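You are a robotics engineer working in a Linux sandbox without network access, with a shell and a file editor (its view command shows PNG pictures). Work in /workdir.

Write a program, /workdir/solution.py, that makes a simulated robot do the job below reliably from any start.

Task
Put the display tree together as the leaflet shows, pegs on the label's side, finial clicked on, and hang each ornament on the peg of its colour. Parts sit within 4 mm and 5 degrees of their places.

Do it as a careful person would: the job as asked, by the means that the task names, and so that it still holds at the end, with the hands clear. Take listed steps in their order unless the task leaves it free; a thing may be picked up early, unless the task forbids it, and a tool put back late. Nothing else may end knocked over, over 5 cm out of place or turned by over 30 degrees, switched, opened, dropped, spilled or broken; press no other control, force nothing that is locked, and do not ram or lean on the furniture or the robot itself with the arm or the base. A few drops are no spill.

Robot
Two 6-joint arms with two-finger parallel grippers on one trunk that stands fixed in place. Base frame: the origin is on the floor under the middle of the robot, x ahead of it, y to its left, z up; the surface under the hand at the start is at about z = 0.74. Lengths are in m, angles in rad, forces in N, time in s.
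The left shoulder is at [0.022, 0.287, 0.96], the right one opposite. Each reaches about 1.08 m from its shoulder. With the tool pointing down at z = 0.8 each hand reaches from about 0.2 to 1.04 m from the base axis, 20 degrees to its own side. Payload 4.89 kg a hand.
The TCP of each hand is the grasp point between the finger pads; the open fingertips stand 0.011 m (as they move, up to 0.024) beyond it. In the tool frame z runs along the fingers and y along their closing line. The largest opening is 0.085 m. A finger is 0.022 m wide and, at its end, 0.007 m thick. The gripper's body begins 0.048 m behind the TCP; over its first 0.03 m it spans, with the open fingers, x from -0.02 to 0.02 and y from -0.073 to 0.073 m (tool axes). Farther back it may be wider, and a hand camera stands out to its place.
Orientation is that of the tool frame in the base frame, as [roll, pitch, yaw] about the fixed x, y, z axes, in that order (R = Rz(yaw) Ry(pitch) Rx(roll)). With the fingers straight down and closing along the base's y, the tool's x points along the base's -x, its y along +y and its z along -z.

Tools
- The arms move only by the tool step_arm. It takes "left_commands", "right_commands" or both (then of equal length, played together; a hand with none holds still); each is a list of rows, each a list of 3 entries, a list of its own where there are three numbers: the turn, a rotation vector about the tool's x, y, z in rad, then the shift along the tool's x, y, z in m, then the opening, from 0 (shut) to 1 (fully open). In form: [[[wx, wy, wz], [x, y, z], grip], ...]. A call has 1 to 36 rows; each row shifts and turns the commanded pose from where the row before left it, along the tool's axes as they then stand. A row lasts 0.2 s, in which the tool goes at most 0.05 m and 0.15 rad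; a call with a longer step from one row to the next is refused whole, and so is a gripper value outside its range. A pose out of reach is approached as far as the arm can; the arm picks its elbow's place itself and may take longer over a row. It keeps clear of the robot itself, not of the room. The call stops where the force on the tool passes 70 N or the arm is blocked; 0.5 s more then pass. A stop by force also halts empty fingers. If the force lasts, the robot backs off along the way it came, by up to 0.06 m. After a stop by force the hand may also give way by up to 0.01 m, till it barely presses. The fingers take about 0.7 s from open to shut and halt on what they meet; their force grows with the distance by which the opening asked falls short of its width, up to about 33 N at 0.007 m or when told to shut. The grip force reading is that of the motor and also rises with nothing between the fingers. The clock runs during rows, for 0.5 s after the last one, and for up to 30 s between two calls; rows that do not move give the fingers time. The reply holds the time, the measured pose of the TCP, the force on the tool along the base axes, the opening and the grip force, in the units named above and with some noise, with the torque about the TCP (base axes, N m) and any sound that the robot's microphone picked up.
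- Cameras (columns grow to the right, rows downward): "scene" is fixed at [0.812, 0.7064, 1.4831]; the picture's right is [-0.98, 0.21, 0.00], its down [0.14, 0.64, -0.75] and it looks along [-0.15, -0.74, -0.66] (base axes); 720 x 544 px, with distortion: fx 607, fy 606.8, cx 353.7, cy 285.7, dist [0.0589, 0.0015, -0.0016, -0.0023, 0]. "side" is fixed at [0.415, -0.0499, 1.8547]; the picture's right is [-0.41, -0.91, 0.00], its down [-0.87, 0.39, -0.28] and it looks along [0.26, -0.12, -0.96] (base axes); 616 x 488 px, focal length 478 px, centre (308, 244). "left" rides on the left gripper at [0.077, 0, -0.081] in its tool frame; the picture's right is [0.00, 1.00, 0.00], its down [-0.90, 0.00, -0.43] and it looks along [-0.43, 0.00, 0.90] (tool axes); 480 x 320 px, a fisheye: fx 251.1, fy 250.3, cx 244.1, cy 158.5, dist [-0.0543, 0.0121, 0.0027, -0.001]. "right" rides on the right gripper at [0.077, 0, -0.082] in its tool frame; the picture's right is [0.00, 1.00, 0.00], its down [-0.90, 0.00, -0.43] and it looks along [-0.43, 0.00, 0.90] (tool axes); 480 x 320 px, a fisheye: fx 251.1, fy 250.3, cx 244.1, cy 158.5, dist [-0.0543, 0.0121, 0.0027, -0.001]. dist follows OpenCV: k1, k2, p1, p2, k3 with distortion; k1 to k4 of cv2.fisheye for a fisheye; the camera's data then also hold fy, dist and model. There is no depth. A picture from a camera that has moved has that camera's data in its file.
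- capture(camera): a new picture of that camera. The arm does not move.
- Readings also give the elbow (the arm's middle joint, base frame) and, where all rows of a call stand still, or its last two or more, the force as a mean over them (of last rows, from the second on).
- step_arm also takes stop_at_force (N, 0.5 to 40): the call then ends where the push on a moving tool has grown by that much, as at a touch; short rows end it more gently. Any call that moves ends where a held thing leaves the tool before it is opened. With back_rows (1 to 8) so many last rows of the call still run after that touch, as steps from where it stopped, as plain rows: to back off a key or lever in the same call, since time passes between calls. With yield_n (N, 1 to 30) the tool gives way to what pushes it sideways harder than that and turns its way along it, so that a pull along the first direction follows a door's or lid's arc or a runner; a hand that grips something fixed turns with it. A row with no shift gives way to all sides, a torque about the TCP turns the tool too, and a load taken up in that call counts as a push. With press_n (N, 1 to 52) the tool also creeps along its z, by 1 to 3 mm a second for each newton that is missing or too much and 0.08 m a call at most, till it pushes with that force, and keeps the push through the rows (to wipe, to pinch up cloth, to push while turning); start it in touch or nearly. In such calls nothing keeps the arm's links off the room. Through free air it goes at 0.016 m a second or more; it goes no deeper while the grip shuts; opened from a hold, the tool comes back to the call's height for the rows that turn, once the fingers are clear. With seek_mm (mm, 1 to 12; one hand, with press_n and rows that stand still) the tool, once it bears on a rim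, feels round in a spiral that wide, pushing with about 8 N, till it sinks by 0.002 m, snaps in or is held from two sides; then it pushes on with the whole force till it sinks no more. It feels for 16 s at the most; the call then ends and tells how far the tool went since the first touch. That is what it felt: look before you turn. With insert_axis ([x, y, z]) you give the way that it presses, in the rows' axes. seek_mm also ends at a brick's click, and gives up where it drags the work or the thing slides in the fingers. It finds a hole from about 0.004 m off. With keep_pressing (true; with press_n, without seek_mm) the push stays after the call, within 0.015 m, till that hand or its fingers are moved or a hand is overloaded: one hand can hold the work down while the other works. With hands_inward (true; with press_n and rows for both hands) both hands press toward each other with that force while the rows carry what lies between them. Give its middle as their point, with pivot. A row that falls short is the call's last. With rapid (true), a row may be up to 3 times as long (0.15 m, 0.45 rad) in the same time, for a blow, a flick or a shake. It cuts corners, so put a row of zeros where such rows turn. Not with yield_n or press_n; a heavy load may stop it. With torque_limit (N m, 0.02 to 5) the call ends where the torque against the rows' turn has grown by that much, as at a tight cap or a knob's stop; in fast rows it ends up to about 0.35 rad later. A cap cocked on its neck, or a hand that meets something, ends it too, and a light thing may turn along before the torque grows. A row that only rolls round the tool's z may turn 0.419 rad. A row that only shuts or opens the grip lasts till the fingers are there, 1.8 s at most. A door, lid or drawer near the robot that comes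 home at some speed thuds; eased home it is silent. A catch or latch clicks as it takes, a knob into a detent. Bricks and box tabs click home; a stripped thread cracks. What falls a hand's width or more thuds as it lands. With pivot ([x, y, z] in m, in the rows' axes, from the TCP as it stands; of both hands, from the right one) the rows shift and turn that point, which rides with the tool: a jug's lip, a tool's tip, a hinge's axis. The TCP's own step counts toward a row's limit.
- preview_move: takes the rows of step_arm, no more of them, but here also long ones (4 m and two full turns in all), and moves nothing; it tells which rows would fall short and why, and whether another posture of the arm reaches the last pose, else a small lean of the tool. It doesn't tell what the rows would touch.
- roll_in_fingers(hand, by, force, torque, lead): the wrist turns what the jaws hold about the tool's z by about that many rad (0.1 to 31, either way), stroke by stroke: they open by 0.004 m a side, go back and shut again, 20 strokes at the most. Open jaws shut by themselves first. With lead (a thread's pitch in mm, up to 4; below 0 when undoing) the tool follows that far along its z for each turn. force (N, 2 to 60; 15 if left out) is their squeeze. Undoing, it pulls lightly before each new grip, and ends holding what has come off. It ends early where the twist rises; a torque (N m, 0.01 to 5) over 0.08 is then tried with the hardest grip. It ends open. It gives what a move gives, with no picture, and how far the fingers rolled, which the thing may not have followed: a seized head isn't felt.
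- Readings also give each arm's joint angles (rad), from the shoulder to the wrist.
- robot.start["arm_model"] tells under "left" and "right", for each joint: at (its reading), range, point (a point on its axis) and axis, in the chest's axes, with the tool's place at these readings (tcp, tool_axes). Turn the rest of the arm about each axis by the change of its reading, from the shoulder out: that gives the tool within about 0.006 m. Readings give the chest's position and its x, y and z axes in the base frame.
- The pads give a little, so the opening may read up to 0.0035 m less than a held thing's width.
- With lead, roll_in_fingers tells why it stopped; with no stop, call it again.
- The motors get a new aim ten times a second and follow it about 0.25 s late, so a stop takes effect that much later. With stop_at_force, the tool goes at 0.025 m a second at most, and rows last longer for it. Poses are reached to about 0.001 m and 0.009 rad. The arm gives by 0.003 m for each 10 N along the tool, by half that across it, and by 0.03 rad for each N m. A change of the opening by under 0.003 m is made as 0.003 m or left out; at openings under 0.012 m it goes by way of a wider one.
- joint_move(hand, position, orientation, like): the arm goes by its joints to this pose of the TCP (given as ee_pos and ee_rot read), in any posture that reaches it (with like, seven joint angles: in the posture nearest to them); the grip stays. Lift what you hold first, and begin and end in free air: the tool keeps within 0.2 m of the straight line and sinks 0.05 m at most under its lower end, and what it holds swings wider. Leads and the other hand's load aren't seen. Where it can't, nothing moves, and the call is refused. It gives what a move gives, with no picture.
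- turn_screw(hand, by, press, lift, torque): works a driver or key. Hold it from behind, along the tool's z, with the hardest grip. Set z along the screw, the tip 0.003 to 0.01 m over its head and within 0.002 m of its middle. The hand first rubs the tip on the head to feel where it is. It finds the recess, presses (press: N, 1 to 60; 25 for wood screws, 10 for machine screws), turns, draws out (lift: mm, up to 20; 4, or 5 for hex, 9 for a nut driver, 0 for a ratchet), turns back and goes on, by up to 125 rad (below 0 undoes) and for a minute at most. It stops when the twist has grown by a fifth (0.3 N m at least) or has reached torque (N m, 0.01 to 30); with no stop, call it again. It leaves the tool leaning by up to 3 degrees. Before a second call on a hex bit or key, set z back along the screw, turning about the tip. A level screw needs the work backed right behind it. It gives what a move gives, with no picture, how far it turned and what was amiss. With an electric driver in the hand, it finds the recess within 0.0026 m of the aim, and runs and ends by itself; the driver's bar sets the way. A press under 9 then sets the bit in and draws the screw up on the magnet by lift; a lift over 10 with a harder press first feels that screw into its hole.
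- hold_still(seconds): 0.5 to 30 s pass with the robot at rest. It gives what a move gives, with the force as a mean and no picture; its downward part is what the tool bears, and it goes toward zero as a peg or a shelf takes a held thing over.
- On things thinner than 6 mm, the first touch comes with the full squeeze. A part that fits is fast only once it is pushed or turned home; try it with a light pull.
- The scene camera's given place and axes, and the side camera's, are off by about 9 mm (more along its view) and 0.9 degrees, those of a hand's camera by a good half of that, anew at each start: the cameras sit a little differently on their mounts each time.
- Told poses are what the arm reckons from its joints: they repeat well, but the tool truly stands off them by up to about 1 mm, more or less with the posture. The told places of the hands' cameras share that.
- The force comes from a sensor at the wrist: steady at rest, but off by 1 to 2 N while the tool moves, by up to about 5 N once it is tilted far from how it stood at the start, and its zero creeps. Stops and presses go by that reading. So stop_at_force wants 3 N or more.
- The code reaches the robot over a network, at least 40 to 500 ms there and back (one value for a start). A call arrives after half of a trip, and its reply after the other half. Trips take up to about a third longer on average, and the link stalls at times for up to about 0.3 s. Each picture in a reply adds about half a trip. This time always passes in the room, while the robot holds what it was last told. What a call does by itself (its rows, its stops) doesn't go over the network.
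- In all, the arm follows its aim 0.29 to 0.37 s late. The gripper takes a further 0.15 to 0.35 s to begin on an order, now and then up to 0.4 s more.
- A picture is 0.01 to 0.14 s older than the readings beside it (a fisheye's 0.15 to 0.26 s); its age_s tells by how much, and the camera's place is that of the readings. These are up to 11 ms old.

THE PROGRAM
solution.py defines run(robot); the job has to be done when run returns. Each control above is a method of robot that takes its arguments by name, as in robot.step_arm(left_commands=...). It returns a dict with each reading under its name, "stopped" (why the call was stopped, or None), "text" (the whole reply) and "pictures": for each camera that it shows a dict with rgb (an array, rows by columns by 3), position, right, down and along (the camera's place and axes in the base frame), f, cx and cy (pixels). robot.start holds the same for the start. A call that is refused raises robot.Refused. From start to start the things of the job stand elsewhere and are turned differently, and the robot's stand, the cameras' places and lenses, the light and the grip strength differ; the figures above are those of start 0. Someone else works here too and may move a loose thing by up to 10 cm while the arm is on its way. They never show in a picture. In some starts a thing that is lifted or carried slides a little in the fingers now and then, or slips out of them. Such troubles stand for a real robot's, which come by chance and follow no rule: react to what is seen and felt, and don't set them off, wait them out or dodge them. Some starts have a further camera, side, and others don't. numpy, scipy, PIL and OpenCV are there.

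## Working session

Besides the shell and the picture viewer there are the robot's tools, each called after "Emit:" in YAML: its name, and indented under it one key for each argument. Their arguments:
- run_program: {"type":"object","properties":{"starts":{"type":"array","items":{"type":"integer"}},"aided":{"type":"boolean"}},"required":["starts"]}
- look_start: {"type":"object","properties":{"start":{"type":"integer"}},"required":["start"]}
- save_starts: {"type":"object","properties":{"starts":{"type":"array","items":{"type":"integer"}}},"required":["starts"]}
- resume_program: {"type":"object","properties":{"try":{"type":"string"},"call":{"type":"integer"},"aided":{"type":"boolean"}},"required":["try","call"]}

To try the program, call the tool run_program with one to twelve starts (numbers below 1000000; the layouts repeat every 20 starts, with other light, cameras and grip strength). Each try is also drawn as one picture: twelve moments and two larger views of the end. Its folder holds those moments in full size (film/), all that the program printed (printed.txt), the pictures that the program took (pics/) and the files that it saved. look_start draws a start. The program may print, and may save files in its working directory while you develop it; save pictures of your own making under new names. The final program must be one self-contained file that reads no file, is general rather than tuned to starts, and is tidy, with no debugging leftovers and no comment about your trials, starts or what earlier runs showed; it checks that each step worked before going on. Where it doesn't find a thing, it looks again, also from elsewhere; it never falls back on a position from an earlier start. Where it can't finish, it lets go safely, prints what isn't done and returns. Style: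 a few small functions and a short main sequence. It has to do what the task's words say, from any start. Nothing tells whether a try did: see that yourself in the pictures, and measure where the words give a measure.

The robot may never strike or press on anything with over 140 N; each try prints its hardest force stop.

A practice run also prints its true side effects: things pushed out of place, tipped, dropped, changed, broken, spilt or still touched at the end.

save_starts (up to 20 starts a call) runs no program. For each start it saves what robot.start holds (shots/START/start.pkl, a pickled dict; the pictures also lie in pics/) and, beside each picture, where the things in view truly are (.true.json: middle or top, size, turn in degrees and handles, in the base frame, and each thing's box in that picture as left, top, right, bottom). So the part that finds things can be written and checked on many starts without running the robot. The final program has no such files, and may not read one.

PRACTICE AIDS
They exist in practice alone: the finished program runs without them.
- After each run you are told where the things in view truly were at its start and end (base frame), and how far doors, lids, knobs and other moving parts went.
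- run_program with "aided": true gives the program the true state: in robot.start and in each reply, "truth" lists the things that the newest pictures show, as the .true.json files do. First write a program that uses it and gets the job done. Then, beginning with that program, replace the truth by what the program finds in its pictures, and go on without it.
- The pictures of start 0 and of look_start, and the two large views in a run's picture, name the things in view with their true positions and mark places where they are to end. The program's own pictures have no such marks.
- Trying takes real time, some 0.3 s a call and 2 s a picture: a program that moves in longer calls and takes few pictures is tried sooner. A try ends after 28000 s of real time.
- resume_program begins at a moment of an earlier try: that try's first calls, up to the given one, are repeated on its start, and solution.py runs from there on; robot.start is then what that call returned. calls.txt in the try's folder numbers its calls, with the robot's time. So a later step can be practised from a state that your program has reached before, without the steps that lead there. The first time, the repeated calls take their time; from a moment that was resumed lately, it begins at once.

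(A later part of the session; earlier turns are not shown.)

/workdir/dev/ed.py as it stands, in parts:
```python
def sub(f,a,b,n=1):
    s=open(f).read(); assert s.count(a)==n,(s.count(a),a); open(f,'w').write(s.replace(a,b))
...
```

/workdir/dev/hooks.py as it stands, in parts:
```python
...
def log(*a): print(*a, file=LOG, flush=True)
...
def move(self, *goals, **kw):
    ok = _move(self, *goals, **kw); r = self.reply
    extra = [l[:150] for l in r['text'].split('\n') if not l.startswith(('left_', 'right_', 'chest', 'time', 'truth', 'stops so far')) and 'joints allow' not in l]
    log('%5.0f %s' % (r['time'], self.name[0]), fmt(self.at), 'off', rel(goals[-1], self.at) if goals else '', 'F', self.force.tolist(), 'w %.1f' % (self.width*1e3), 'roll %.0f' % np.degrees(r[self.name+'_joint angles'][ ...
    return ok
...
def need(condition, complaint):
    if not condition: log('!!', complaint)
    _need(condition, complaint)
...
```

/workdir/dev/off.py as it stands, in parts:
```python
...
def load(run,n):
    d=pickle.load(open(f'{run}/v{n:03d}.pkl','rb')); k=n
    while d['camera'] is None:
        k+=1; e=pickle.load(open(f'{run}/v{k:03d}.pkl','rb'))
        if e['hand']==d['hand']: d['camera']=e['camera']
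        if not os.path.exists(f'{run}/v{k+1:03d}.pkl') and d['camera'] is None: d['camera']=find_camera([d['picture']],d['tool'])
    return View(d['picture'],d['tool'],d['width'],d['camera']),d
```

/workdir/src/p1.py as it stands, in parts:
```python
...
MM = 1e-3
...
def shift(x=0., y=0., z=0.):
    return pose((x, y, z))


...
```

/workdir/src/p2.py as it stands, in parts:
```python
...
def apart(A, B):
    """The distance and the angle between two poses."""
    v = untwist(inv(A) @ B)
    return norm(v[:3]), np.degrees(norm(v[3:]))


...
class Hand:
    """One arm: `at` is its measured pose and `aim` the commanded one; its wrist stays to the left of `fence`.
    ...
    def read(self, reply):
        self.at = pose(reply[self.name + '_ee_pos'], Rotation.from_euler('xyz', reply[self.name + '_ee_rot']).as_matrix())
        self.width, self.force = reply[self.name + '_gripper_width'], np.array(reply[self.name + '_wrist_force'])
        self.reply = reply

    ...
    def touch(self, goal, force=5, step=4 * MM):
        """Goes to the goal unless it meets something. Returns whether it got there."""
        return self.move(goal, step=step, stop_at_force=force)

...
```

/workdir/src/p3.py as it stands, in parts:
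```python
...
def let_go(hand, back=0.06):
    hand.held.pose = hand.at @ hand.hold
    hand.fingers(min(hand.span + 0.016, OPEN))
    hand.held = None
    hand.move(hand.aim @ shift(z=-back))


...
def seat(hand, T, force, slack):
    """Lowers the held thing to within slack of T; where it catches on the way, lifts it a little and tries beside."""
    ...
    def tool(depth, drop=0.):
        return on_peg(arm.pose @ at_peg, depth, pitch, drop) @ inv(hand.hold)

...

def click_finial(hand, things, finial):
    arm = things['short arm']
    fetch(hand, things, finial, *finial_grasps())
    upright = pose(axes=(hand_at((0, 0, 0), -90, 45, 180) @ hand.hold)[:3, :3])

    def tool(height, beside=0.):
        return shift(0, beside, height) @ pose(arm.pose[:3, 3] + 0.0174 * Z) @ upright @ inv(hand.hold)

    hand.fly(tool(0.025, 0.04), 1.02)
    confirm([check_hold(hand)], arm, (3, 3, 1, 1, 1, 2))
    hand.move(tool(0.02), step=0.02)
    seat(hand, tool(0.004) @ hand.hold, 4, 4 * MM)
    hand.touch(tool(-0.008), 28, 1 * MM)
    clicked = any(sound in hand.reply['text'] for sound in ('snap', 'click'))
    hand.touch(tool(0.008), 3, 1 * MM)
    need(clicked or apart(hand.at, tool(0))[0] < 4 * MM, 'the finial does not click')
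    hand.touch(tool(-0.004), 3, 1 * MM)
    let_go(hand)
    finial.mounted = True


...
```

```bash
cd /workdir; grep -n -B8 -A4 "did not get through" runs/029_start47/log.txt | cut -c1-260; echo ------; grep -n -B8 -A4 "did not get through" runs/027_start25/log.txt | cut -c1-260; cat dev/only_finial.py dev/drops.py dev/drops_cfg.py
```

```text
345-  631 l [556.5 200.6 830.7|-90.4 -44.8 -179.8] off (-0.0 -1.1 0.5|-0.0 -0.1 0.2) F [-1.3, -2.0, -0.9] w 38.1 roll 76
346-      fit v60 short arm [558.3 173.8 761.2|-90.1 -0.2 0.1] moved (0.1 3.0 0.6|0.0 -0.3 0.0) q 0.89 TRUE [0.542, 0.175, 0.753] yaw -90.0 tilt 0 z [0.745, 0.761]
347-  635 l [558.1 200.6 786.5|-90.4 -45.5 -179.8] off (0.1 0.2 0.2|-0.1 0.3 0.2) F [-2.0, -2.1, -0.6] w 38.1 roll 75
348-      fit v61 short arm [557.9 174.0 761.1|-90.1 -0.3 0.1] moved (-0.2 -0.4 -0.0|0.0 -0.0 -0.0) q 0.89 TRUE [0.542, 0.175, 0.753] yaw -90.0 tilt 0 z [0.745, 0.761]
349-  638 l [558.3 200.8 771.3|-90.4 -45.5 -179.8] off (0.0 -0.3 0.3|-0.1 0.2 0.1) F [-2.0, -1.7, -1.0] w 38.1 roll 75
350-  641 l [558.3 200.8 771.3|-90.4 -45.5 -179.9] off  F [-2.3, -1.9, -0.9] w 27.9 roll 75
351-  643 l [557.7 201.1 811.5|-90.4 -45.3 -179.8] off (-0.0 0.3 -0.0|-0.1 0.1 0.1) F [-2.3, -2.3, -2.0] w 27.9 roll 75
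352-  645 l [613.8 246.4 886.2|-90.4 -45.4 -179.8] off (-1.0 3.5 4.8|0.1 0.1 0.1) F [-1.6, -1.8, -2.1] w 0.0 roll 70 stopped in row 5 (left hand): the held thing left the tool; the commanded pose is now the measured one
353:!! the left hand did not get through
354-  647 l [613.8 246.4 886.2|-90.4 -45.4 -179.7] off  F [-1.3, -1.9, -2.0] w 0.0 roll 70
355-  649 l [613.8 246.4 886.2|-90.4 -45.4 -179.8] off  F [-1.6, -1.7, -2.0] w 45.3 roll 70
356-  651 l [613.6 267.7 937.4|-90.4 -45.3 -179.7] off (0.1 0.2 -0.1|0.1 -0.1 0.0) F [-2.0, -1.9, -2.1] w 45.3 roll 67
357-  658 l [635.3 -77.0 1012.6|-179.7 19.9 179.9] off (-0.9 -0.6 0.3|-0.2 0.1 -0.2) F [0.2, -2.6, -1.4] w 85.3 roll 33
------
254-      fit v41 green [856.6 -447.7 748.8|-77.5 -0.3 0.3] moved (0.8 1.4 -12.2|0.3 -0.3 1.4) q 0.70 TRUE [0.858, -0.457, 0.744] yaw -168.0 tilt 0 z [0.74, 0.749]
255-      fit v41 green [856.6 -447.7 748.8|-77.3 -0.3 0.3] moved (0.0 -0.0 -0.0|0.0 -0.1 0.2) q 0.73 TRUE [0.858, -0.457, 0.744] yaw -168.0 tilt 0 z [0.74, 0.749]
256-      fit v41 green [856.5 -447.8 748.7|-77.0 -0.4 0.3] moved (0.1 -0.1 -0.1|0.0 -0.1 0.3) q 0.72 TRUE [0.858, -0.457, 0.744] yaw -168.0 tilt 0 z [0.74, 0.749]
257-  429 r [864.4 -433.4 775.1|62.8 36.3 179.8] off (0.1 0.5 0.5|0.2 -0.1 -0.2) F [-0.5, 0.6, -0.3] w 58.1 roll 121
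258-      fit v42 green [856.1 -448.2 748.3|-77.4 -0.5 0.3] moved (0.3 -0.5 -0.4|0.0 -0.1 -0.3) q 0.69 TRUE [0.858, -0.457, 0.744] yaw -168.0 tilt 0 z [0.74, 0.749]
259-  431 r [863.3 -433.5 762.4|62.0 36.2 179.4] off (-1.6 -0.3 -1.7|0.2 0.0 0.2) F [-0.7, 1.5, 1.0] w 58.4 roll 122 stopped in row 6 (right hand): the force on the tool changed by as much as was asked; the commanded pose now lies on the row's line, as far alo
260-  433 r [863.5 -433.2 764.2|62.0 36.2 179.4] off  F [-1.0, 1.8, 3.8] w 46.9 roll 122
261-  434 r [863.6 -433.8 801.6|62.0 36.2 179.3] off (0.4 0.4 0.7|-0.1 -0.0 -0.0) F [-0.4, 1.1, -0.2] w 15.0 roll 122 stopped in row 3 (right hand): the held thing left the tool; the commanded pose is now the measured one
262:!! the right hand did not get through
263-  436 r [863.6 -433.8 801.6|62.0 36.3 179.3] off  F [-0.6, 1.3, -0.7] w 0.0 roll 122
264-  438 r [863.6 -433.8 801.6|62.0 36.3 179.3] off  F [-0.6, 1.3, -0.5] w 44.8 roll 122
265-  440 r [871.8 -417.9 856.6|62.0 36.2 179.3] off (-0.3 0.1 -0.7|0.0 -0.0 -0.0) F [-0.2, 0.6, -0.2] w 44.8 roll 123
266-  449 r [855.3 -428.8 1050.4|-179.9 0.0 -179.9] off (0.7 -0.1 -0.4|0.1 -0.0 -0.1) F [-0.4, 0.1, 0.6] w 84.7 roll -10


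_click, DONE = click_finial, [0]
def click_finial(hand, things, f):
    rng = np.random.default_rng(int(hand.robot.start['pictures']['left']['rgb'].sum()) + DONE[0])
    def step(hand, things, f):
        fetch(hand, things, f, *finial_grasps())
        x, y = things['stick tray'].pose[:2, 3]
        hand.fly(hand_at((x + .05, y - .08, .80), -90, 45, 180), .85); v = check_hold(hand)
        t = TRUTH['gold finial']; print('held: tilt', t['tilt'], 'off', np.round((hand.at @ hand.hold)[:3, 3] - t['centre'], 3))
        hand.go(hand_at((x + .05, y - .08, .80 + rng.uniform(0, .08)), -90 + rng.uniform(-60, 40), rng.uniform(-35, 0), 180))
        hand.fingers(hand.width + .008); hand.move(rest=5); f.pose = at_height(pose((hand.at @ hand.hold)[:3, 3]), .759); hand.held = None
        hand.move(shift(z=.04) @ hand.aim); hand.look(); t = TRUTH.get('gold finial', {}); print('landed', t.get('centre'), t.get('yaw'), t.get('tilt'))
    while DONE[0] < 4:
        DONE[0] += 1
        if not attempt(step, hand, hand.other, things, f): DONE[0] = 9
    _click(hand, things, f)
_attempt2 = attempt
def attempt(step, hand, other, things, *more):
    hand.other = other
    return _attempt2(step, hand, other, things, *more)


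_move2, _take, LIFTS = Hand.move, take, {}
def take(hand, things, thing, grasps):
    hand.rng = getattr(hand, 'rng', None) or np.random.default_rng(int(abs(hand.robot.start['left_ee_pos'][0]) * 1e4) + int(hand.robot.start['pictures']['left']['rgb'].sum()) + hand.side)
    hand.drop = None
    G = _take(hand, things, thing, grasps)
    LIFTS[thing.name] = LIFTS.get(thing.name, 0) + 1
    if LIFTS[thing.name] == 1 and hand.rng.random() < DROPS.get(thing.name, DROPS['other']):
        hand.drop = int(hand.rng.uniform(0, ROWS.get(thing.name, 25)))
    return G
def move2(self, *goals, **kw):
    if getattr(self, 'drop', None) is not None and self.held and goals and 'stop_at_force' not in kw:
        path = steps_through([self.aim, *goals], .04)[1:]
        if len(path) <= self.drop: self.drop -= len(path)
        else:
            k, self.drop = self.drop, None
            _move2(self, *path[:k + 1]); log('!! DROP', self.held.name, fmt(self.at @ self.hold)); print('DROP', self.held.name, fmt(self.at @ self.hold))
            self.fingers(self.width + .008); self.move(rest=3); self.width = 0.; self.held.pose, self.held = at_height(self.at @ self.hold, TABLE + self.held.rest), None
            raise Missed('dropped')
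    return _move2(self, *goals, **kw)
Hand.move = move2
DROPS = {'other': 0., 'mast': .6, 'long arm': .8, 'short arm': .8, 'finial': .8}
ROWS = {'mast': 28, 'long arm': 60, 'short arm': 60, 'finial': 12}
```

```bash
cd /workdir; for r in 025_start62 025_start68 025_start63 027_start66 027_start64; do echo "--- $r"; awk '/== click_finial/{f=1} /== look_over/{f=0} f' runs/$r/log.txt | cut -c1-230 | tail -8; done; grep -l "heard" runs/02[1-9]*/log.txt | wc -l; grep -ho "heard: .*" runs/0*/log.txt | sort | uniq -c
```

```text
--- 025_start62
--- 025_start68
  951 l [782.8 -114.2 1005.6|-90.0 -44.9 -180.0] off (0.5 0.5 0.4|0.0 -0.1 0.0) F [-1.1, 0.3, 1.3] w 27.5 roll 114
  952 l [783.4 -112.9 1005.5|-90.0 -44.9 -180.0] off (-0.5 -0.1 -0.4|0.0 -0.1 0.0) F [-0.9, 0.2, 1.3] w 27.5 roll 113
  955 l [783.5 -112.9 988.4|-90.0 -45.0 179.9] off (5.4 -0.2 -6.3|-0.1 -0.0 0.0) F [-1.3, -0.2, 2.5] w 27.5 roll 113 stopped in row 12 (left hand): the force on the tool changed by as much as was asked; the commanded pose now lies
  959 l [783.8 -113.5 987.1|-90.4 -45.6 -179.6] off (6.3 -0.5 -6.4|0.1 0.6 0.3) F [-1.0, 0.4, 16.7] w 27.5 roll 113 heard: snap
  961 l [783.5 -113.3 987.3|-90.3 -44.9 -179.7] off (-5.0 -0.2 4.6|0.1 -0.1 0.2) F [-0.8, 0.2, 5.0] w 27.5 roll 113
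  963 l [783.5 -113.3 987.4|-90.3 -44.7 -179.8] off (3.6 -0.2 -3.9|-0.0 -0.3 0.2) F [-0.6, -0.4, 1.6] w 27.5 roll 113 stopped in row 4 (left hand): the force on the tool changed by as much as was asked; the commanded pose now lies
  966 l [782.6 -113.5 987.5|-89.7 -44.3 179.4] off  F [-0.8, 0.0, 1.2] w 44.0 roll 113
  967 l [783.0 -71.5 1029.6|-89.7 -44.4 179.7] off (-0.0 0.5 0.6|-0.1 -0.3 -0.4) F [-0.9, -0.4, 1.2] w 44.0 roll 110
--- 025_start63
--- 027_start66
 1041 l [778.3 -72.1 1000.8|-89.5 -45.0 179.7] off (14.9 0.6 -15.1|0.0 -0.0 -0.4) F [-0.6, -0.4, -0.6] w 27.9 roll 110 stopped in row 5 (left hand): the force on the tool changed by as much as was asked; the commanded pose now lie
 1042 l [777.8 -67.6 1004.5|-90.0 -45.0 179.7] off (-0.2 -0.6 0.2|-0.3 -0.0 0.0) F [-1.0, 0.2, -0.7] w 27.9 roll 109
 1045 l [777.9 -67.6 993.5|-90.0 -45.0 179.7] off (9.9 -0.7 -9.8|-0.3 -0.0 0.0) F [-1.1, -0.1, 0.2] w 27.9 roll 109 stopped in row 9 (left hand): the force on the tool changed by as much as was asked; the commanded pose now lies o
 1050 l [778.2 -71.3 985.8|-90.3 -45.3 -179.3] off (6.2 -0.5 -5.4|0.5 0.3 0.2) F [-0.9, 0.1, 13.8] w 28.3 roll 110 heard: snap
 1052 l [777.5 -71.0 985.9|-90.2 -44.8 -179.4] off (-5.3 0.2 5.6|0.4 -0.2 0.2) F [-0.1, 0.0, 1.4] w 28.3 roll 110
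 1054 l [777.3 -70.7 985.8|-90.3 -44.9 -180.0] off (2.9 0.4 -3.0|-0.2 -0.1 0.2) F [-0.8, 0.0, -0.4] w 28.3 roll 109 stopped in row 5 (left hand): the force on the tool changed by as much as was asked; the commanded pose now lies o
 1056 l [776.5 -70.5 986.0|-89.7 -44.8 179.2] off  F [-1.3, 0.0, -1.0] w 44.5 roll 109
 1058 l [777.1 -28.9 1028.0|-89.7 -44.8 179.2] off (0.2 0.4 0.6|-0.4 -0.1 -0.4) F [-1.4, -0.2, -0.9] w 44.5 roll 105
--- 027_start64
 1057 l [769.9 -78.4 1008.3|-90.1 -45.1 179.9] off (1.0 0.1 -0.3|-0.2 0.1 0.1) F [1.8, -3.1, -1.4] w 28.4 roll 110
 1058 l [770.2 -77.7 1007.0|-90.1 -45.1 179.9] off (-0.4 -0.2 0.2|-0.2 0.1 0.1) F [2.1, -3.1, -1.3] w 28.4 roll 110
 1062 l [770.2 -77.8 989.3|-90.1 -45.1 179.9] off (5.6 -0.2 -5.7|-0.2 0.1 0.1) F [2.0, -3.5, -0.5] w 28.4 roll 110 stopped in row 13 (left hand): the force on the tool changed by as much as was asked; the commanded pose now lies o
 1065 l [769.8 -77.1 986.9|-89.9 -45.6 -179.8] off (4.8 0.2 -5.9|0.3 0.6 -0.1) F [2.0, -3.5, 12.9] w 28.4 roll 111
 1068 l [769.4 -77.6 987.8|-89.7 -44.6 179.8] off (-5.5 0.6 5.1|0.0 -0.4 -0.2) F [2.1, -3.5, -0.5] w 28.4 roll 111
 1069 l [770.2 -78.3 987.6|-89.7 -44.6 179.7] off (3.3 -0.2 -2.7|-0.0 -0.4 -0.2) F [2.0, -2.9, -0.2] w 28.4 roll 111 stopped in row 3 (left hand): the force on the tool changed by as much as was asked; the commanded pose now lies 
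 1071 l [770.2 -78.3 987.6|-89.7 -44.6 179.7] off  F [2.0, -2.9, -1.6] w 44.8 roll 111
 1073 l [770.0 -36.0 1030.2|-89.7 -44.6 179.8] off (-0.2 0.2 -0.0|0.1 0.0 0.0) F [1.9, -3.5, -1.6] w 44.8 roll 107
44
     29 heard: snap
     31 heard: thud
      1 heard: thud stopped in row 14 (right hand): the held thing left the tool; the commanded pose is now the measured one
      1 heard: thud stopped in row 17 (right hand): the held thing left the tool; the commanded pose is now the measured one
      1 heard: thud stops so far: 1, the hardest at 80 N
      2 heard: thud, thud
      1 heard: thud, thud, thud
```

```bash
cd /workdir; for d in runs/0[12]*_start*; do [ -f $d/log.txt ] || continue; s=$(awk '/== click_finial/{f=1} /== look_over/{f=0} f' $d/log.txt); [ -z "$s" ] && continue; echo "$d snap=$(echo "$s" | grep -c 'snap') $(echo "$s" | grep '^ *[0-9]* l' | tail -7 | head -4 | awk '{split($5,a,"|"); for(i=1;i<=NF;i++) if($i=="F") printf "z=%s Fz=%s  ", a[1], $(i+3)}')"; done; ls runs/026_start100
```

```text
runs/017_start22 snap=1 z=987.6 Fz=15.5]  z=988.1 Fz=3.7]  z=988.1 Fz=1.4]  z=988.2 Fz=0.1]  
runs/020_start20 snap=0 z=989.4 Fz=2.3]  z=987.8 Fz=16.0]  z=988.5 Fz=3.7]  z=988.6 Fz=2.5]  
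runs/020_start21 snap=1 z=988.3 Fz=1.6]  z=986.5 Fz=16.8]  z=986.7 Fz=0.9]  z=986.7 Fz=1.4]  
runs/020_start22 snap=1 z=989.6 Fz=0.7]  z=987.2 Fz=15.1]  z=987.6 Fz=-0.8]  z=987.5 Fz=-0.6]  
runs/021_start24 snap=1 z=987.4 Fz=13.2]  z=987.6 Fz=1.4]  z=987.6 Fz=-0.7]  z=987.5 Fz=-1.5]  
runs/021_start27 snap=1 z=989.7 Fz=3.6]  z=987.9 Fz=21.1]  z=988.2 Fz=8.3]  z=988.3 Fz=3.2]  
runs/021_start28 snap=0 z=989.3 Fz=1.3]  z=986.7 Fz=15.0]  z=987.0 Fz=2.3]  z=987.0 Fz=1.0]  
runs/022_start23 snap=0 z=987.1 Fz=15.0]  z=987.9 Fz=2.6]  z=988.0 Fz=0.8]  z=988.0 Fz=-0.8]  
runs/022_start24 snap=1 z=985.9 Fz=14.8]  z=986.3 Fz=1.8]  z=986.2 Fz=-0.2]  z=986.2 Fz=-1.7]  
runs/022_start25 snap=0 z=988.9 Fz=-2.1]  z=988.1 Fz=7.6]  z=991.6 Fz=-3.8]  z=988.3 Fz=-2.8]  
runs/022_start26 snap=1 z=988.9 Fz=18.9]  z=988.8 Fz=10.3]  z=988.9 Fz=2.5]  z=988.9 Fz=0.6]  
runs/022_start27 snap=1 z=989.7 Fz=21.0]  z=989.9 Fz=7.6]  z=990.0 Fz=3.9]  z=989.9 Fz=2.5]  
runs/022_start29 snap=1 z=990.7 Fz=1.1]  z=987.4 Fz=15.9]  z=987.5 Fz=2.5]  z=987.5 Fz=1.1]  
runs/023_start25 snap=0 z=1010.4 Fz=-3.9]  z=992.4 Fz=-2.2]  z=989.4 Fz=9.9]  z=990.3 Fz=-3.3]  
runs/023_start30 snap=1 z=1008.3 Fz=1.4]  z=990.2 Fz=1.6]  z=988.6 Fz=18.2]  z=989.0 Fz=4.5]  
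runs/023_start31 snap=1 z=1007.2 Fz=0.0]  z=988.9 Fz=1.7]  z=987.4 Fz=17.9]  z=987.5 Fz=2.2]  
runs/023_start32 snap=1 z=1003.8 Fz=-2.6]  z=987.5 Fz=-1.3]  z=985.8 Fz=14.2]  z=986.1 Fz=0.1]  
runs/023_start33 snap=1 z=1007.3 Fz=-1.3]  z=990.2 Fz=0.1]  z=986.7 Fz=13.1]  z=987.3 Fz=-1.4]  
runs/023_start34 snap=1 z=1004.7 Fz=1.5]  z=986.1 Fz=2.9]  z=983.6 Fz=17.3]  z=984.0 Fz=0.4]  
runs/023_start35 snap=1 z=1009.6 Fz=0.1]  z=990.4 Fz=1.3]  z=987.9 Fz=15.9]  z=988.0 Fz=2.2]  
runs/023_start37 snap=1 z=1007.3 Fz=2.6]  z=988.2 Fz=4.4]  z=986.4 Fz=17.4]  z=987.1 Fz=2.4]  
runs/023_start38 snap=1 z=1009.2 Fz=0.7]  z=991.4 Fz=2.3]  z=989.3 Fz=17.8]  z=989.6 Fz=4.9]  
runs/024_start25 snap=0 z=1007.5 Fz=-3.8]  z=989.2 Fz=-2.0]  z=987.2 Fz=10.8]  z=988.1 Fz=-3.0]  
runs/024_start36 snap=1 z=1008.0 Fz=0.0]  z=990.3 Fz=1.5]  z=988.5 Fz=16.9]  z=988.6 Fz=3.0]  
runs/024_start39 snap=1 z=1008.1 Fz=-1.2]  z=990.2 Fz=0.0]  z=988.5 Fz=14.8]  z=988.9 Fz=2.6]  
runs/024_start40 snap=0 z=1007.9 Fz=1.2]  z=988.6 Fz=2.4]  z=986.8 Fz=14.5]  z=988.0 Fz=1.1]  
runs/024_start41 snap=1 z=1006.6 Fz=2.7]  z=989.1 Fz=5.2]  z=987.1 Fz=20.9]  z=987.3 Fz=6.4]  
runs/024_start42 snap=1 z=1008.0 Fz=0.2]  z=988.7 Fz=1.8]  z=986.7 Fz=16.0]  z=987.0 Fz=0.2]  
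runs/024_start48 snap=1 z=1007.6 Fz=0.0]  z=990.5 Fz=1.9]  z=989.0 Fz=18.7]  z=989.3 Fz=6.0]  
runs/024_start50 snap=0 z=1009.2 Fz=1.7]  z=989.5 Fz=2.4]  z=987.5 Fz=16.5]  z=988.2 Fz=4.1]  
runs/024_start53 snap=1 z=1007.3 Fz=0.6]  z=990.4 Fz=2.6]  z=988.6 Fz=22.9]  z=988.9 Fz=10.9]  
runs/024_start54 snap=1 z=1005.8 Fz=1.0]  z=988.8 Fz=2.2]  z=986.6 Fz=16.9]  z=986.8 Fz=1.3]  
runs/024_start56 snap=0 z=1004.4 Fz=0.1]  z=989.0 Fz=0.9]  z=985.2 Fz=14.6]  z=987.0 Fz=0.1]  
runs/024_start59 snap=1 z=1006.4 Fz=-1.1]  z=989.5 Fz=0.8]  z=986.3 Fz=14.8]  z=986.5 Fz=-0.2]  
runs/025_start25 snap=0 z=829.6 Fz=-3.9]  z=880.8 Fz=-4.0]  z=1048.7 Fz=-0.5]  z=829.3 Fz=-3.9]  
runs/025_start61 snap=0 z=1050.0 Fz=-0.1]  z=1050.1 Fz=-0.5]  z=1050.1 Fz=-0.1]  z=1050.1 Fz=-0.1]  
runs/025_start67 snap=0 z=1007.1 Fz=-0.7]  z=988.2 Fz=0.7]  z=987.7 Fz=14.5]  z=988.0 Fz=0.2]  
runs/025_start68 snap=1 z=1005.5 Fz=1.3]  z=988.4 Fz=2.5]  z=987.1 Fz=16.7]  z=987.3 Fz=5.0]  
runs/027_start25 snap=0 z=829.6 Fz=-2.9]  z=881.7 Fz=-3.9]  z=1048.8 Fz=0.2]  z=829.3 Fz=-3.1]  
runs/027_start61 snap=0 z=1049.4 Fz=-0.4]  z=1049.4 Fz=-1.0]  z=1049.4 Fz=-0.8]  z=1049.4 Fz=-1.1]  
runs/027_start62 snap=0 z=829.0 Fz=-1.7]  z=880.5 Fz=-2.1]  z=1049.0 Fz=-0.6]  z=828.9 Fz=-1.9]  
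runs/027_start63 snap=0 z=1006.1 Fz=-1.8]  z=988.4 Fz=-0.4]  z=987.2 Fz=13.1]  z=987.7 Fz=1.5]  
runs/027_start64 snap=0 z=1007.0 Fz=-1.3]  z=989.3 Fz=-0.5]  z=986.9 Fz=12.9]  z=987.8 Fz=-0.5]  
runs/027_start66 snap=1 z=1004.5 Fz=-0.7]  z=993.5 Fz=0.2]  z=985.8 Fz=13.8]  z=985.9 Fz=1.4]  
runs/027_start69 snap=1 z=1005.9 Fz=-0.5]  z=989.3 Fz=0.6]  z=986.9 Fz=15.1]  z=987.1 Fz=1.6]  
runs/027_start71 snap=0 z=1051.0 Fz=-0.2]  z=1050.5 Fz=0.7]  z=1050.4 Fz=0.1]  z=1050.3 Fz=-0.2]  
runs/029_start43 snap=0 z=1005.7 Fz=1.2]  z=985.9 Fz=2.4]  z=985.5 Fz=14.3]  z=988.6 Fz=1.0]  
runs/029_start47 snap=0 z=1050.1 Fz=-1.4]  z=829.9 Fz=-1.3]  z=827.4 Fz=-0.7]  z=783.8 Fz=-2.1]  
runs/029_start52 snap=0 z=1001.7 Fz=0.7]  z=995.6 Fz=1.7]  z=988.0 Fz=17.5]  z=988.2 Fz=1.8]  
runs/029_start58 snap=1 z=1007.6 Fz=2.0]  z=987.7 Fz=3.4]  z=986.1 Fz=16.9]  z=986.5 Fz=2.8]  
calls.txt
film
film.png
pics
printed.txt
solution.py
```

```bash
cd /workdir; cat > dev/t_fin.py <<'E'
import glob,pickle,re,sys
for d in sorted(sum((glob.glob('runs/%s*_start*'%p) for p in sys.argv[1:]),[])):
    try: s=open(d+'/log.txt').read()
    except: continue
    if '== click_finial' not in s: continue
    snap='snap' in s
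    for f in sorted(glob.glob(d+'/v*.pkl'))[::-1][:4]:
        t=pickle.load(open(f,'rb'))['truth']
        if 'gold finial' in t:
            g=t['gold finial']; print(d,'snap' if snap else '----',g['centre'],g.get('tilt'),g.get('foot_top_z'),t.get('stepped mast',{}).get('foot_top_z')); break
E
python3 dev/t_fin.py 022 023 024 027 029; grep -h -m1 -o "stopped in row.*" runs/027_start66/printed.txt; head -c 1500 runs/027_start66/calls.txt | head -5; grep -n "stop_at_force" runs/027_start66/calls.txt | tail -3 | cut -c1-400
```

```text
runs/022_start23 ---- [0.77, 0.012, 1.0] 1 [0.984, 1.016] [0.748, 0.971]
runs/022_start24 snap [0.781, -0.048, 1.0] 0 [0.984, 1.015] [0.748, 0.971]
runs/022_start25 ---- [0.773, -0.056, 1.004] 2 [0.987, 1.02] [0.748, 0.971]
runs/022_start26 snap [0.773, -0.042, 0.997] 0 [0.982, 1.013] [0.748, 0.971]
runs/022_start27 snap [0.661, -0.04, 0.999] 0 [0.984, 1.015] [0.748, 0.971]
runs/022_start29 snap [0.678, -0.098, 0.998] 0 [0.982, 1.014] [0.748, 0.971]
runs/023_start25 ---- [0.771, -0.095, 0.976] 0 [0.961, 0.992] [0.748, 0.971]
runs/023_start30 snap [0.757, -0.139, 0.975] 0 [0.959, 0.991] [0.748, 0.971]
runs/023_start31 snap [0.74, -0.048, 0.975] 0 [0.959, 0.991] [0.748, 0.971]
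runs/023_start32 snap [0.654, -0.052, 0.975] 0 [0.959, 0.991] [0.748, 0.971]
runs/023_start33 snap [0.718, -0.086, 0.975] 0 [0.959, 0.991] [0.748, 0.971]
runs/023_start34 snap [0.672, -0.026, 0.975] 0 [0.959, 0.991] [0.748, 0.971]
runs/023_start35 snap [0.758, -0.032, 0.975] 0 [0.959, 0.991] [0.748, 0.971]
runs/023_start37 snap [0.658, -0.029, 0.975] 0 [0.959, 0.991] [0.748, 0.971]
runs/023_start38 snap [0.767, -0.088, 0.975] 0 [0.959, 0.991] [0.748, 0.971]
runs/024_start25 ---- [0.77, -0.1, 0.976] 0 [0.961, 0.992] [0.748, 0.971]
runs/024_start36 snap [0.775, -0.031, 0.975] 0 [0.959, 0.991] [0.748, 0.971]
runs/024_start39 snap [0.774, -0.079, 0.975] 0 [0.959, 0.991] [0.748, 0.971]
runs/024_start40 ---- [0.759, -0.069, 0.976] 0 [0.961, 0.992] [0.748, 0.971]
runs/024_start41 snap [0.708, -0.029, 0.975] 0 [0.959, 0.991] [0.748, 0.971]
runs/024_start42 snap [0.749, -0.034, 0.975] 0 [0.959, 0.991] [0.748, 0.971]
runs/024_start48 snap [0.677, -0.113, 0.975] 0 [0.959, 0.991] [0.748, 0.971]
runs/024_start50 ---- [0.756, -0.134, 0.976] 0 [0.961, 0.992] [0.748, 0.971]
runs/024_start53 snap [0.718, -0.086, 0.975] 0 [0.959, 0.991] [0.748, 0.971]
runs/024_start54 snap [0.679, -0.035, 0.975] 0 [0.959, 0.991] [0.748, 0.971]
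runs/024_start56 ---- [0.776, -0.033, 0.976] 0 [0.961, 0.992] [0.748, 0.971]
runs/024_start59 snap [0.775, -0.078, 0.975] 0 [0.959, 0.991] [0.748, 0.971]
runs/027_start25 ---- [0.792, 0.062, 0.759] 87 [0.738, 0.78] [0.748, 0.971]
runs/027_start61 ---- [0.684, 0.0, 0.784] 87 [0.764, 0.805] [0.748, 0.971]
runs/027_start62 ---- [0.693, 0.1, 0.759] 87 [0.74, 0.779] [0.748, 0.971]
runs/027_start63 ---- [0.776, -0.032, 0.976] 0 [0.961, 0.992] [0.748, 0.971]
runs/027_start64 ---- [0.77, -0.088, 0.976] 0 [0.961, 0.992] [0.748, 0.971]
runs/027_start66 snap [0.778, -0.082, 0.975] 0 [0.959, 0.991] [0.748, 0.971]
runs/027_start69 snap [0.678, -0.136, 0.975] 0 [0.959, 0.991] [0.748, 0.971]
runs/027_start71 ---- [0.749, -0.051, 0.981] 35 [0.956, 1.005] [0.748, 0.971]
runs/029_start43 ---- [0.774, -0.025, 0.976] 0 [0.961, 0.992] [0.748, 0.971]
runs/029_start47 ---- [0.664, 0.045, 0.759] 153 [0.738, 0.781] [0.748, 0.972]
runs/029_start52 ---- [0.655, 0.075, 0.759] 153 [0.737, 0.782] [0.748, 0.972]
runs/029_start58 snap [0.768, -0.081, 0.975] 0 [0.959, 0.991] [0.748, 0.971]
1 3.8 s step_arm
2 6.6 s step_arm
3 6.8 s capture
4 9.7 s step_arm
5 9.9 s capture
```

```bash
cd /workdir; cp -r src src_029; cat > /tmp/e.py <<'E'
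exec(open('dev/ed.py').read())
sub(p3,'''def click_finial(hand, things, finial):
''','''def weight(hand):
    hand.move(rest=8)
    return -hand.force[2]


def push_home(hand, free_weight):
    """Pushes the held thing down till it clicks; if no click is heard, a light pull has to take the mast along."""
    for force in (20, 33):
        hand.touch(shift(z=-0.025) @ hand.aim, force, 1 * MM)
        if any(sound in hand.reply['text'] for sound in ('snap', 'click')):
            return
    hand.touch(shift(z=5 * MM) @ hand.aim, 6, 1 * MM)
    need(weight(hand) > free_weight + 1.2, 'the %s does not click' % hand.held.name)
    hand.touch(shift(z=-8 * MM) @ hand.aim, 6, 1 * MM)


def click_finial(hand, things, finial):
''')
sub(p3,'''    seat(hand, tool(0.004) @ hand.hold, 4, 4 * MM)
    hand.touch(tool(-0.008), 28, 1 * MM)
    clicked = any(sound in hand.reply['text'] for sound in ('snap', 'click'))
    hand.touch(tool(0.008), 3, 1 * MM)
    need(clicked or apart(hand.at, tool(0))[0] < 4 * MM, 'the finial does not click')
    hand.touch(tool(-0.004), 3, 1 * MM)
    let_go(hand)
    finial.mounted = True
''','''    free_weight = weight(hand)
    seat(hand, tool(0.004) @ hand.hold, 4, 4 * MM)
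    push_home(hand, free_weight)
    let_go(hand)
    finial.mounted = True
''')
E
python3 /tmp/e.py; cat > dev/deaf.py <<'E'


_read = Hand.read
def read(self, reply):
    _read(self, reply)
    if 'snap' in reply.get('text', ''):
        log('      SNAP hidden'); self.reply = dict(reply, text=reply['text'].replace('snap', 'sn-ap'))
Hand.read = read
E
sed -i 's/l\[:150\]/l[:260]/' dev/hooks.py
./build.sh src/p1.py src/p2.py src/p3.py dev/hooks.py dev/deaf.py
```

```text
1294 solution.py
```

Emit:
run_program:
  starts: [25,56,32]
  aided: true

```text
start 25: the program ran to its end; ended at 1145 s after 447 calls; force stops 0; side effects: none; picture: runs/030_start25/film.png
truly, at the start (base frame, m): tree foot middle [0.935, -0.055, 0.755], turned -97.0 degrees; stepped mast middle [0.805, 0.188, 0.755], turned -89.0 degrees; red ornament middle [0.663, -0.415, 0.749], turned -90.0 degrees; orange ornament middle [0.752, -0.343, 0.749], turned 66.0 degrees; yellow ornament middle [0.663, -0.334, 0.749], turned -86.0 degrees; green ornament middle [0.858, -0.457, 0.744], turned -168.0 degrees; long peg arm middle [0.722, 0.159, 0.753], turned -89.0 degrees; blue ornament middle [0.663, -0.255, 0.749], turned -91.0 degrees; purple ornament middle [0.663, -0.494, 0.749], turned -86.0 degrees; pink ornament middle [0.852, -0.278, 0.748], turned 118.0 degrees; short peg arm middle [0.648, 0.158, 0.753], turned -89.0 degrees; gold finial middle [0.775, -0.124, 0.756], turned -179.0 degrees; ornament tray middle [0.715, -0.375, 0.744], turned -90.0 degrees; stick tray middle [0.726, 0.159, 0.744], turned -89.0 degrees
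truly, at the end (base frame, m): tree foot middle [0.774, -0.1, 0.755], turned 2.0 degrees; stepped mast middle [0.774, -0.1, 0.86], turned -87.0 degrees; red ornament middle [0.647, -0.133, 0.834], turned 14.0 degrees; orange ornament middle [0.733, -0.13, 0.834], turned -2.0 degrees; yellow ornament middle [0.819, -0.127, 0.834], turned 6.0 degrees; green ornament middle [0.905, -0.12, 0.833], turned -3.0 degrees; long peg arm middle [0.775, -0.116, 0.861], turned 3.0 degrees; blue ornament middle [0.689, -0.132, 0.923], turned -4.0 degrees; purple ornament middle [0.775, -0.126, 0.923], turned 4.0 degrees; pink ornament middle [0.861, -0.125, 0.923], turned 5.0 degrees; short peg arm middle [0.775, -0.116, 0.951], turned 3.0 degrees; gold finial middle [0.774, -0.1, 0.975], turned 151.0 degrees
Trying again: the fingers missed the green
Trying again: the fingers missed the green
Trying again: the fingers missed the green
Trying again: the fingers missed the green
Trying again: the green is no longer there
The tree is done.

start 56: the program ran to its end; ended at 925 s after 359 calls; force stops 0; side effects: none; picture: runs/030_start56/film.png
truly, at the start (base frame, m): tree foot middle [0.936, -0.048, 0.755], turned -30.0 degrees; stepped mast middle [0.85, 0.254, 0.755], turned -90.0 degrees; red ornament middle [0.693, -0.377, 0.749], turned -93.0 degrees; orange ornament middle [0.792, -0.343, 0.749], turned -96.0 degrees; yellow ornament middle [0.697, -0.297, 0.749], turned -89.0 degrees; green ornament middle [0.82, -0.244, 0.749], turned 46.0 degrees; long peg arm middle [0.766, 0.225, 0.753], turned -90.0 degrees; blue ornament middle [0.701, -0.218, 0.749], turned -94.0 degrees; purple ornament middle [0.69, -0.457, 0.749], turned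 -89.0 degrees; pink ornament middle [0.777, -0.46, 0.749], turned -81.0 degrees; short peg arm middle [0.692, 0.225, 0.753], turned -90.0 degrees; gold finial middle [0.85, 0.095, 0.761], turned 90.0 degrees; ornament tray middle [0.748, -0.34, 0.744], turned -93.0 degrees; stick tray middle [0.77, 0.225, 0.744], turned -90.0 degrees
truly, at the end (base frame, m): tree foot middle [0.771, -0.032, 0.755], turned 1.0 degrees; stepped mast middle [0.771, -0.032, 0.86], turned -178.0 degrees; red ornament middle [0.643, -0.064, 0.834], turned 7.0 degrees; orange ornament middle [0.729, -0.062, 0.834], turned -1.0 degrees; yellow ornament middle [0.815, -0.058, 0.834], turned 11.0 degrees; green ornament middle [0.901, -0.056, 0.833], turned 9.0 degrees; long peg arm middle [0.772, -0.048, 0.861], turned 2.0 degrees; blue ornament middle [0.686, -0.063, 0.923], turned -7.0 degrees; purple ornament middle [0.772, -0.06, 0.923], turned 9.0 degrees; pink ornament middle [0.858, -0.056, 0.923], turned 6.0 degrees; short peg arm middle [0.772, -0.048, 0.951], turned 2.0 degrees; gold finial middle [0.771, -0.033, 0.975], turned 94.0 degrees
Trying again: the finial does not click
The tree is done.

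start 32: the program ran to its end; ended at 1023 s after 384 calls; force stops 0; side effects: none; picture: runs/030_start32/film.png
truly, at the start (base frame, m): tree foot middle [0.733, -0.077, 0.755], turned 179.0 degrees; stepped mast middle [0.661, 0.232, 0.755], turned -94.0 degrees; red ornament middle [0.492, -0.382, 0.749], turned -96.0 degrees; orange ornament middle [0.593, -0.352, 0.749], turned -99.0 degrees; yellow ornament middle [0.5, -0.301, 0.749], turned -92.0 degrees; green ornament middle [0.618, -0.253, 0.749], turned 143.0 degrees; long peg arm middle [0.576, 0.209, 0.753], turned -93.0 degrees; blue ornament middle [0.508, -0.223, 0.749], turned -97.0 degrees; purple ornament middle [0.485, -0.461, 0.749], turned -92.0 degrees; pink ornament middle [0.709, -0.406, 0.744], turned -163.0 degrees; short peg arm middle [0.502, 0.213, 0.753], turned -93.0 degrees; gold finial middle [0.716, -0.186, 0.756], turned -90.0 degrees; ornament tray middle [0.548, -0.347, 0.744], turned -96.0 degrees; stick tray middle [0.58, 0.209, 0.744], turned -93.0 degrees; leaflet middle [0.962, -0.346, 0.873], turned -85.0 degrees; yellow fabric paint middle [0.56, 0.45, 0.779], turned -60.0 degrees
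truly, at the end (base frame, m): tree foot middle [0.655, -0.054, 0.755], turned -2.0 degrees; stepped mast middle [0.655, -0.055, 0.86], turned -92.0 degrees; red ornament middle [0.525, -0.077, 0.834], turned 7.0 degrees; orange ornament middle [0.611, -0.081, 0.834], turned -1.0 degrees; yellow ornament middle [0.697, -0.084, 0.834], turned -2.0 degrees; green ornament middle [0.783, -0.085, 0.834], turned -2.0 degrees; long peg arm middle [0.654, -0.07, 0.861], turned -2.0 degrees; blue ornament middle [0.568, -0.078, 0.923], turned -1.0 degrees; purple ornament middle [0.654, -0.081, 0.923], turned 1.0 degrees; pink ornament middle [0.74, -0.085, 0.923], turned 3.0 degrees; short peg arm middle [0.654, -0.07, 0.951], turned -2.0 degrees; gold finial middle [0.655, -0.055, 0.975], turned -90.0 degrees; yellow fabric paint middle [0.56, 0.45, 0.779], turned -60.0 degrees; fabric paint caddy middle [0.475, 0.52, 0.753], turned -90.0 degrees; pink fabric paint middle [0.56, 0.515, 0.779], turned -75.0 degrees; ornament tray middle [0.549, -0.347, 0.744], turned -96.0 degrees
Trying again: the pink is no longer there
The tree is done.
```

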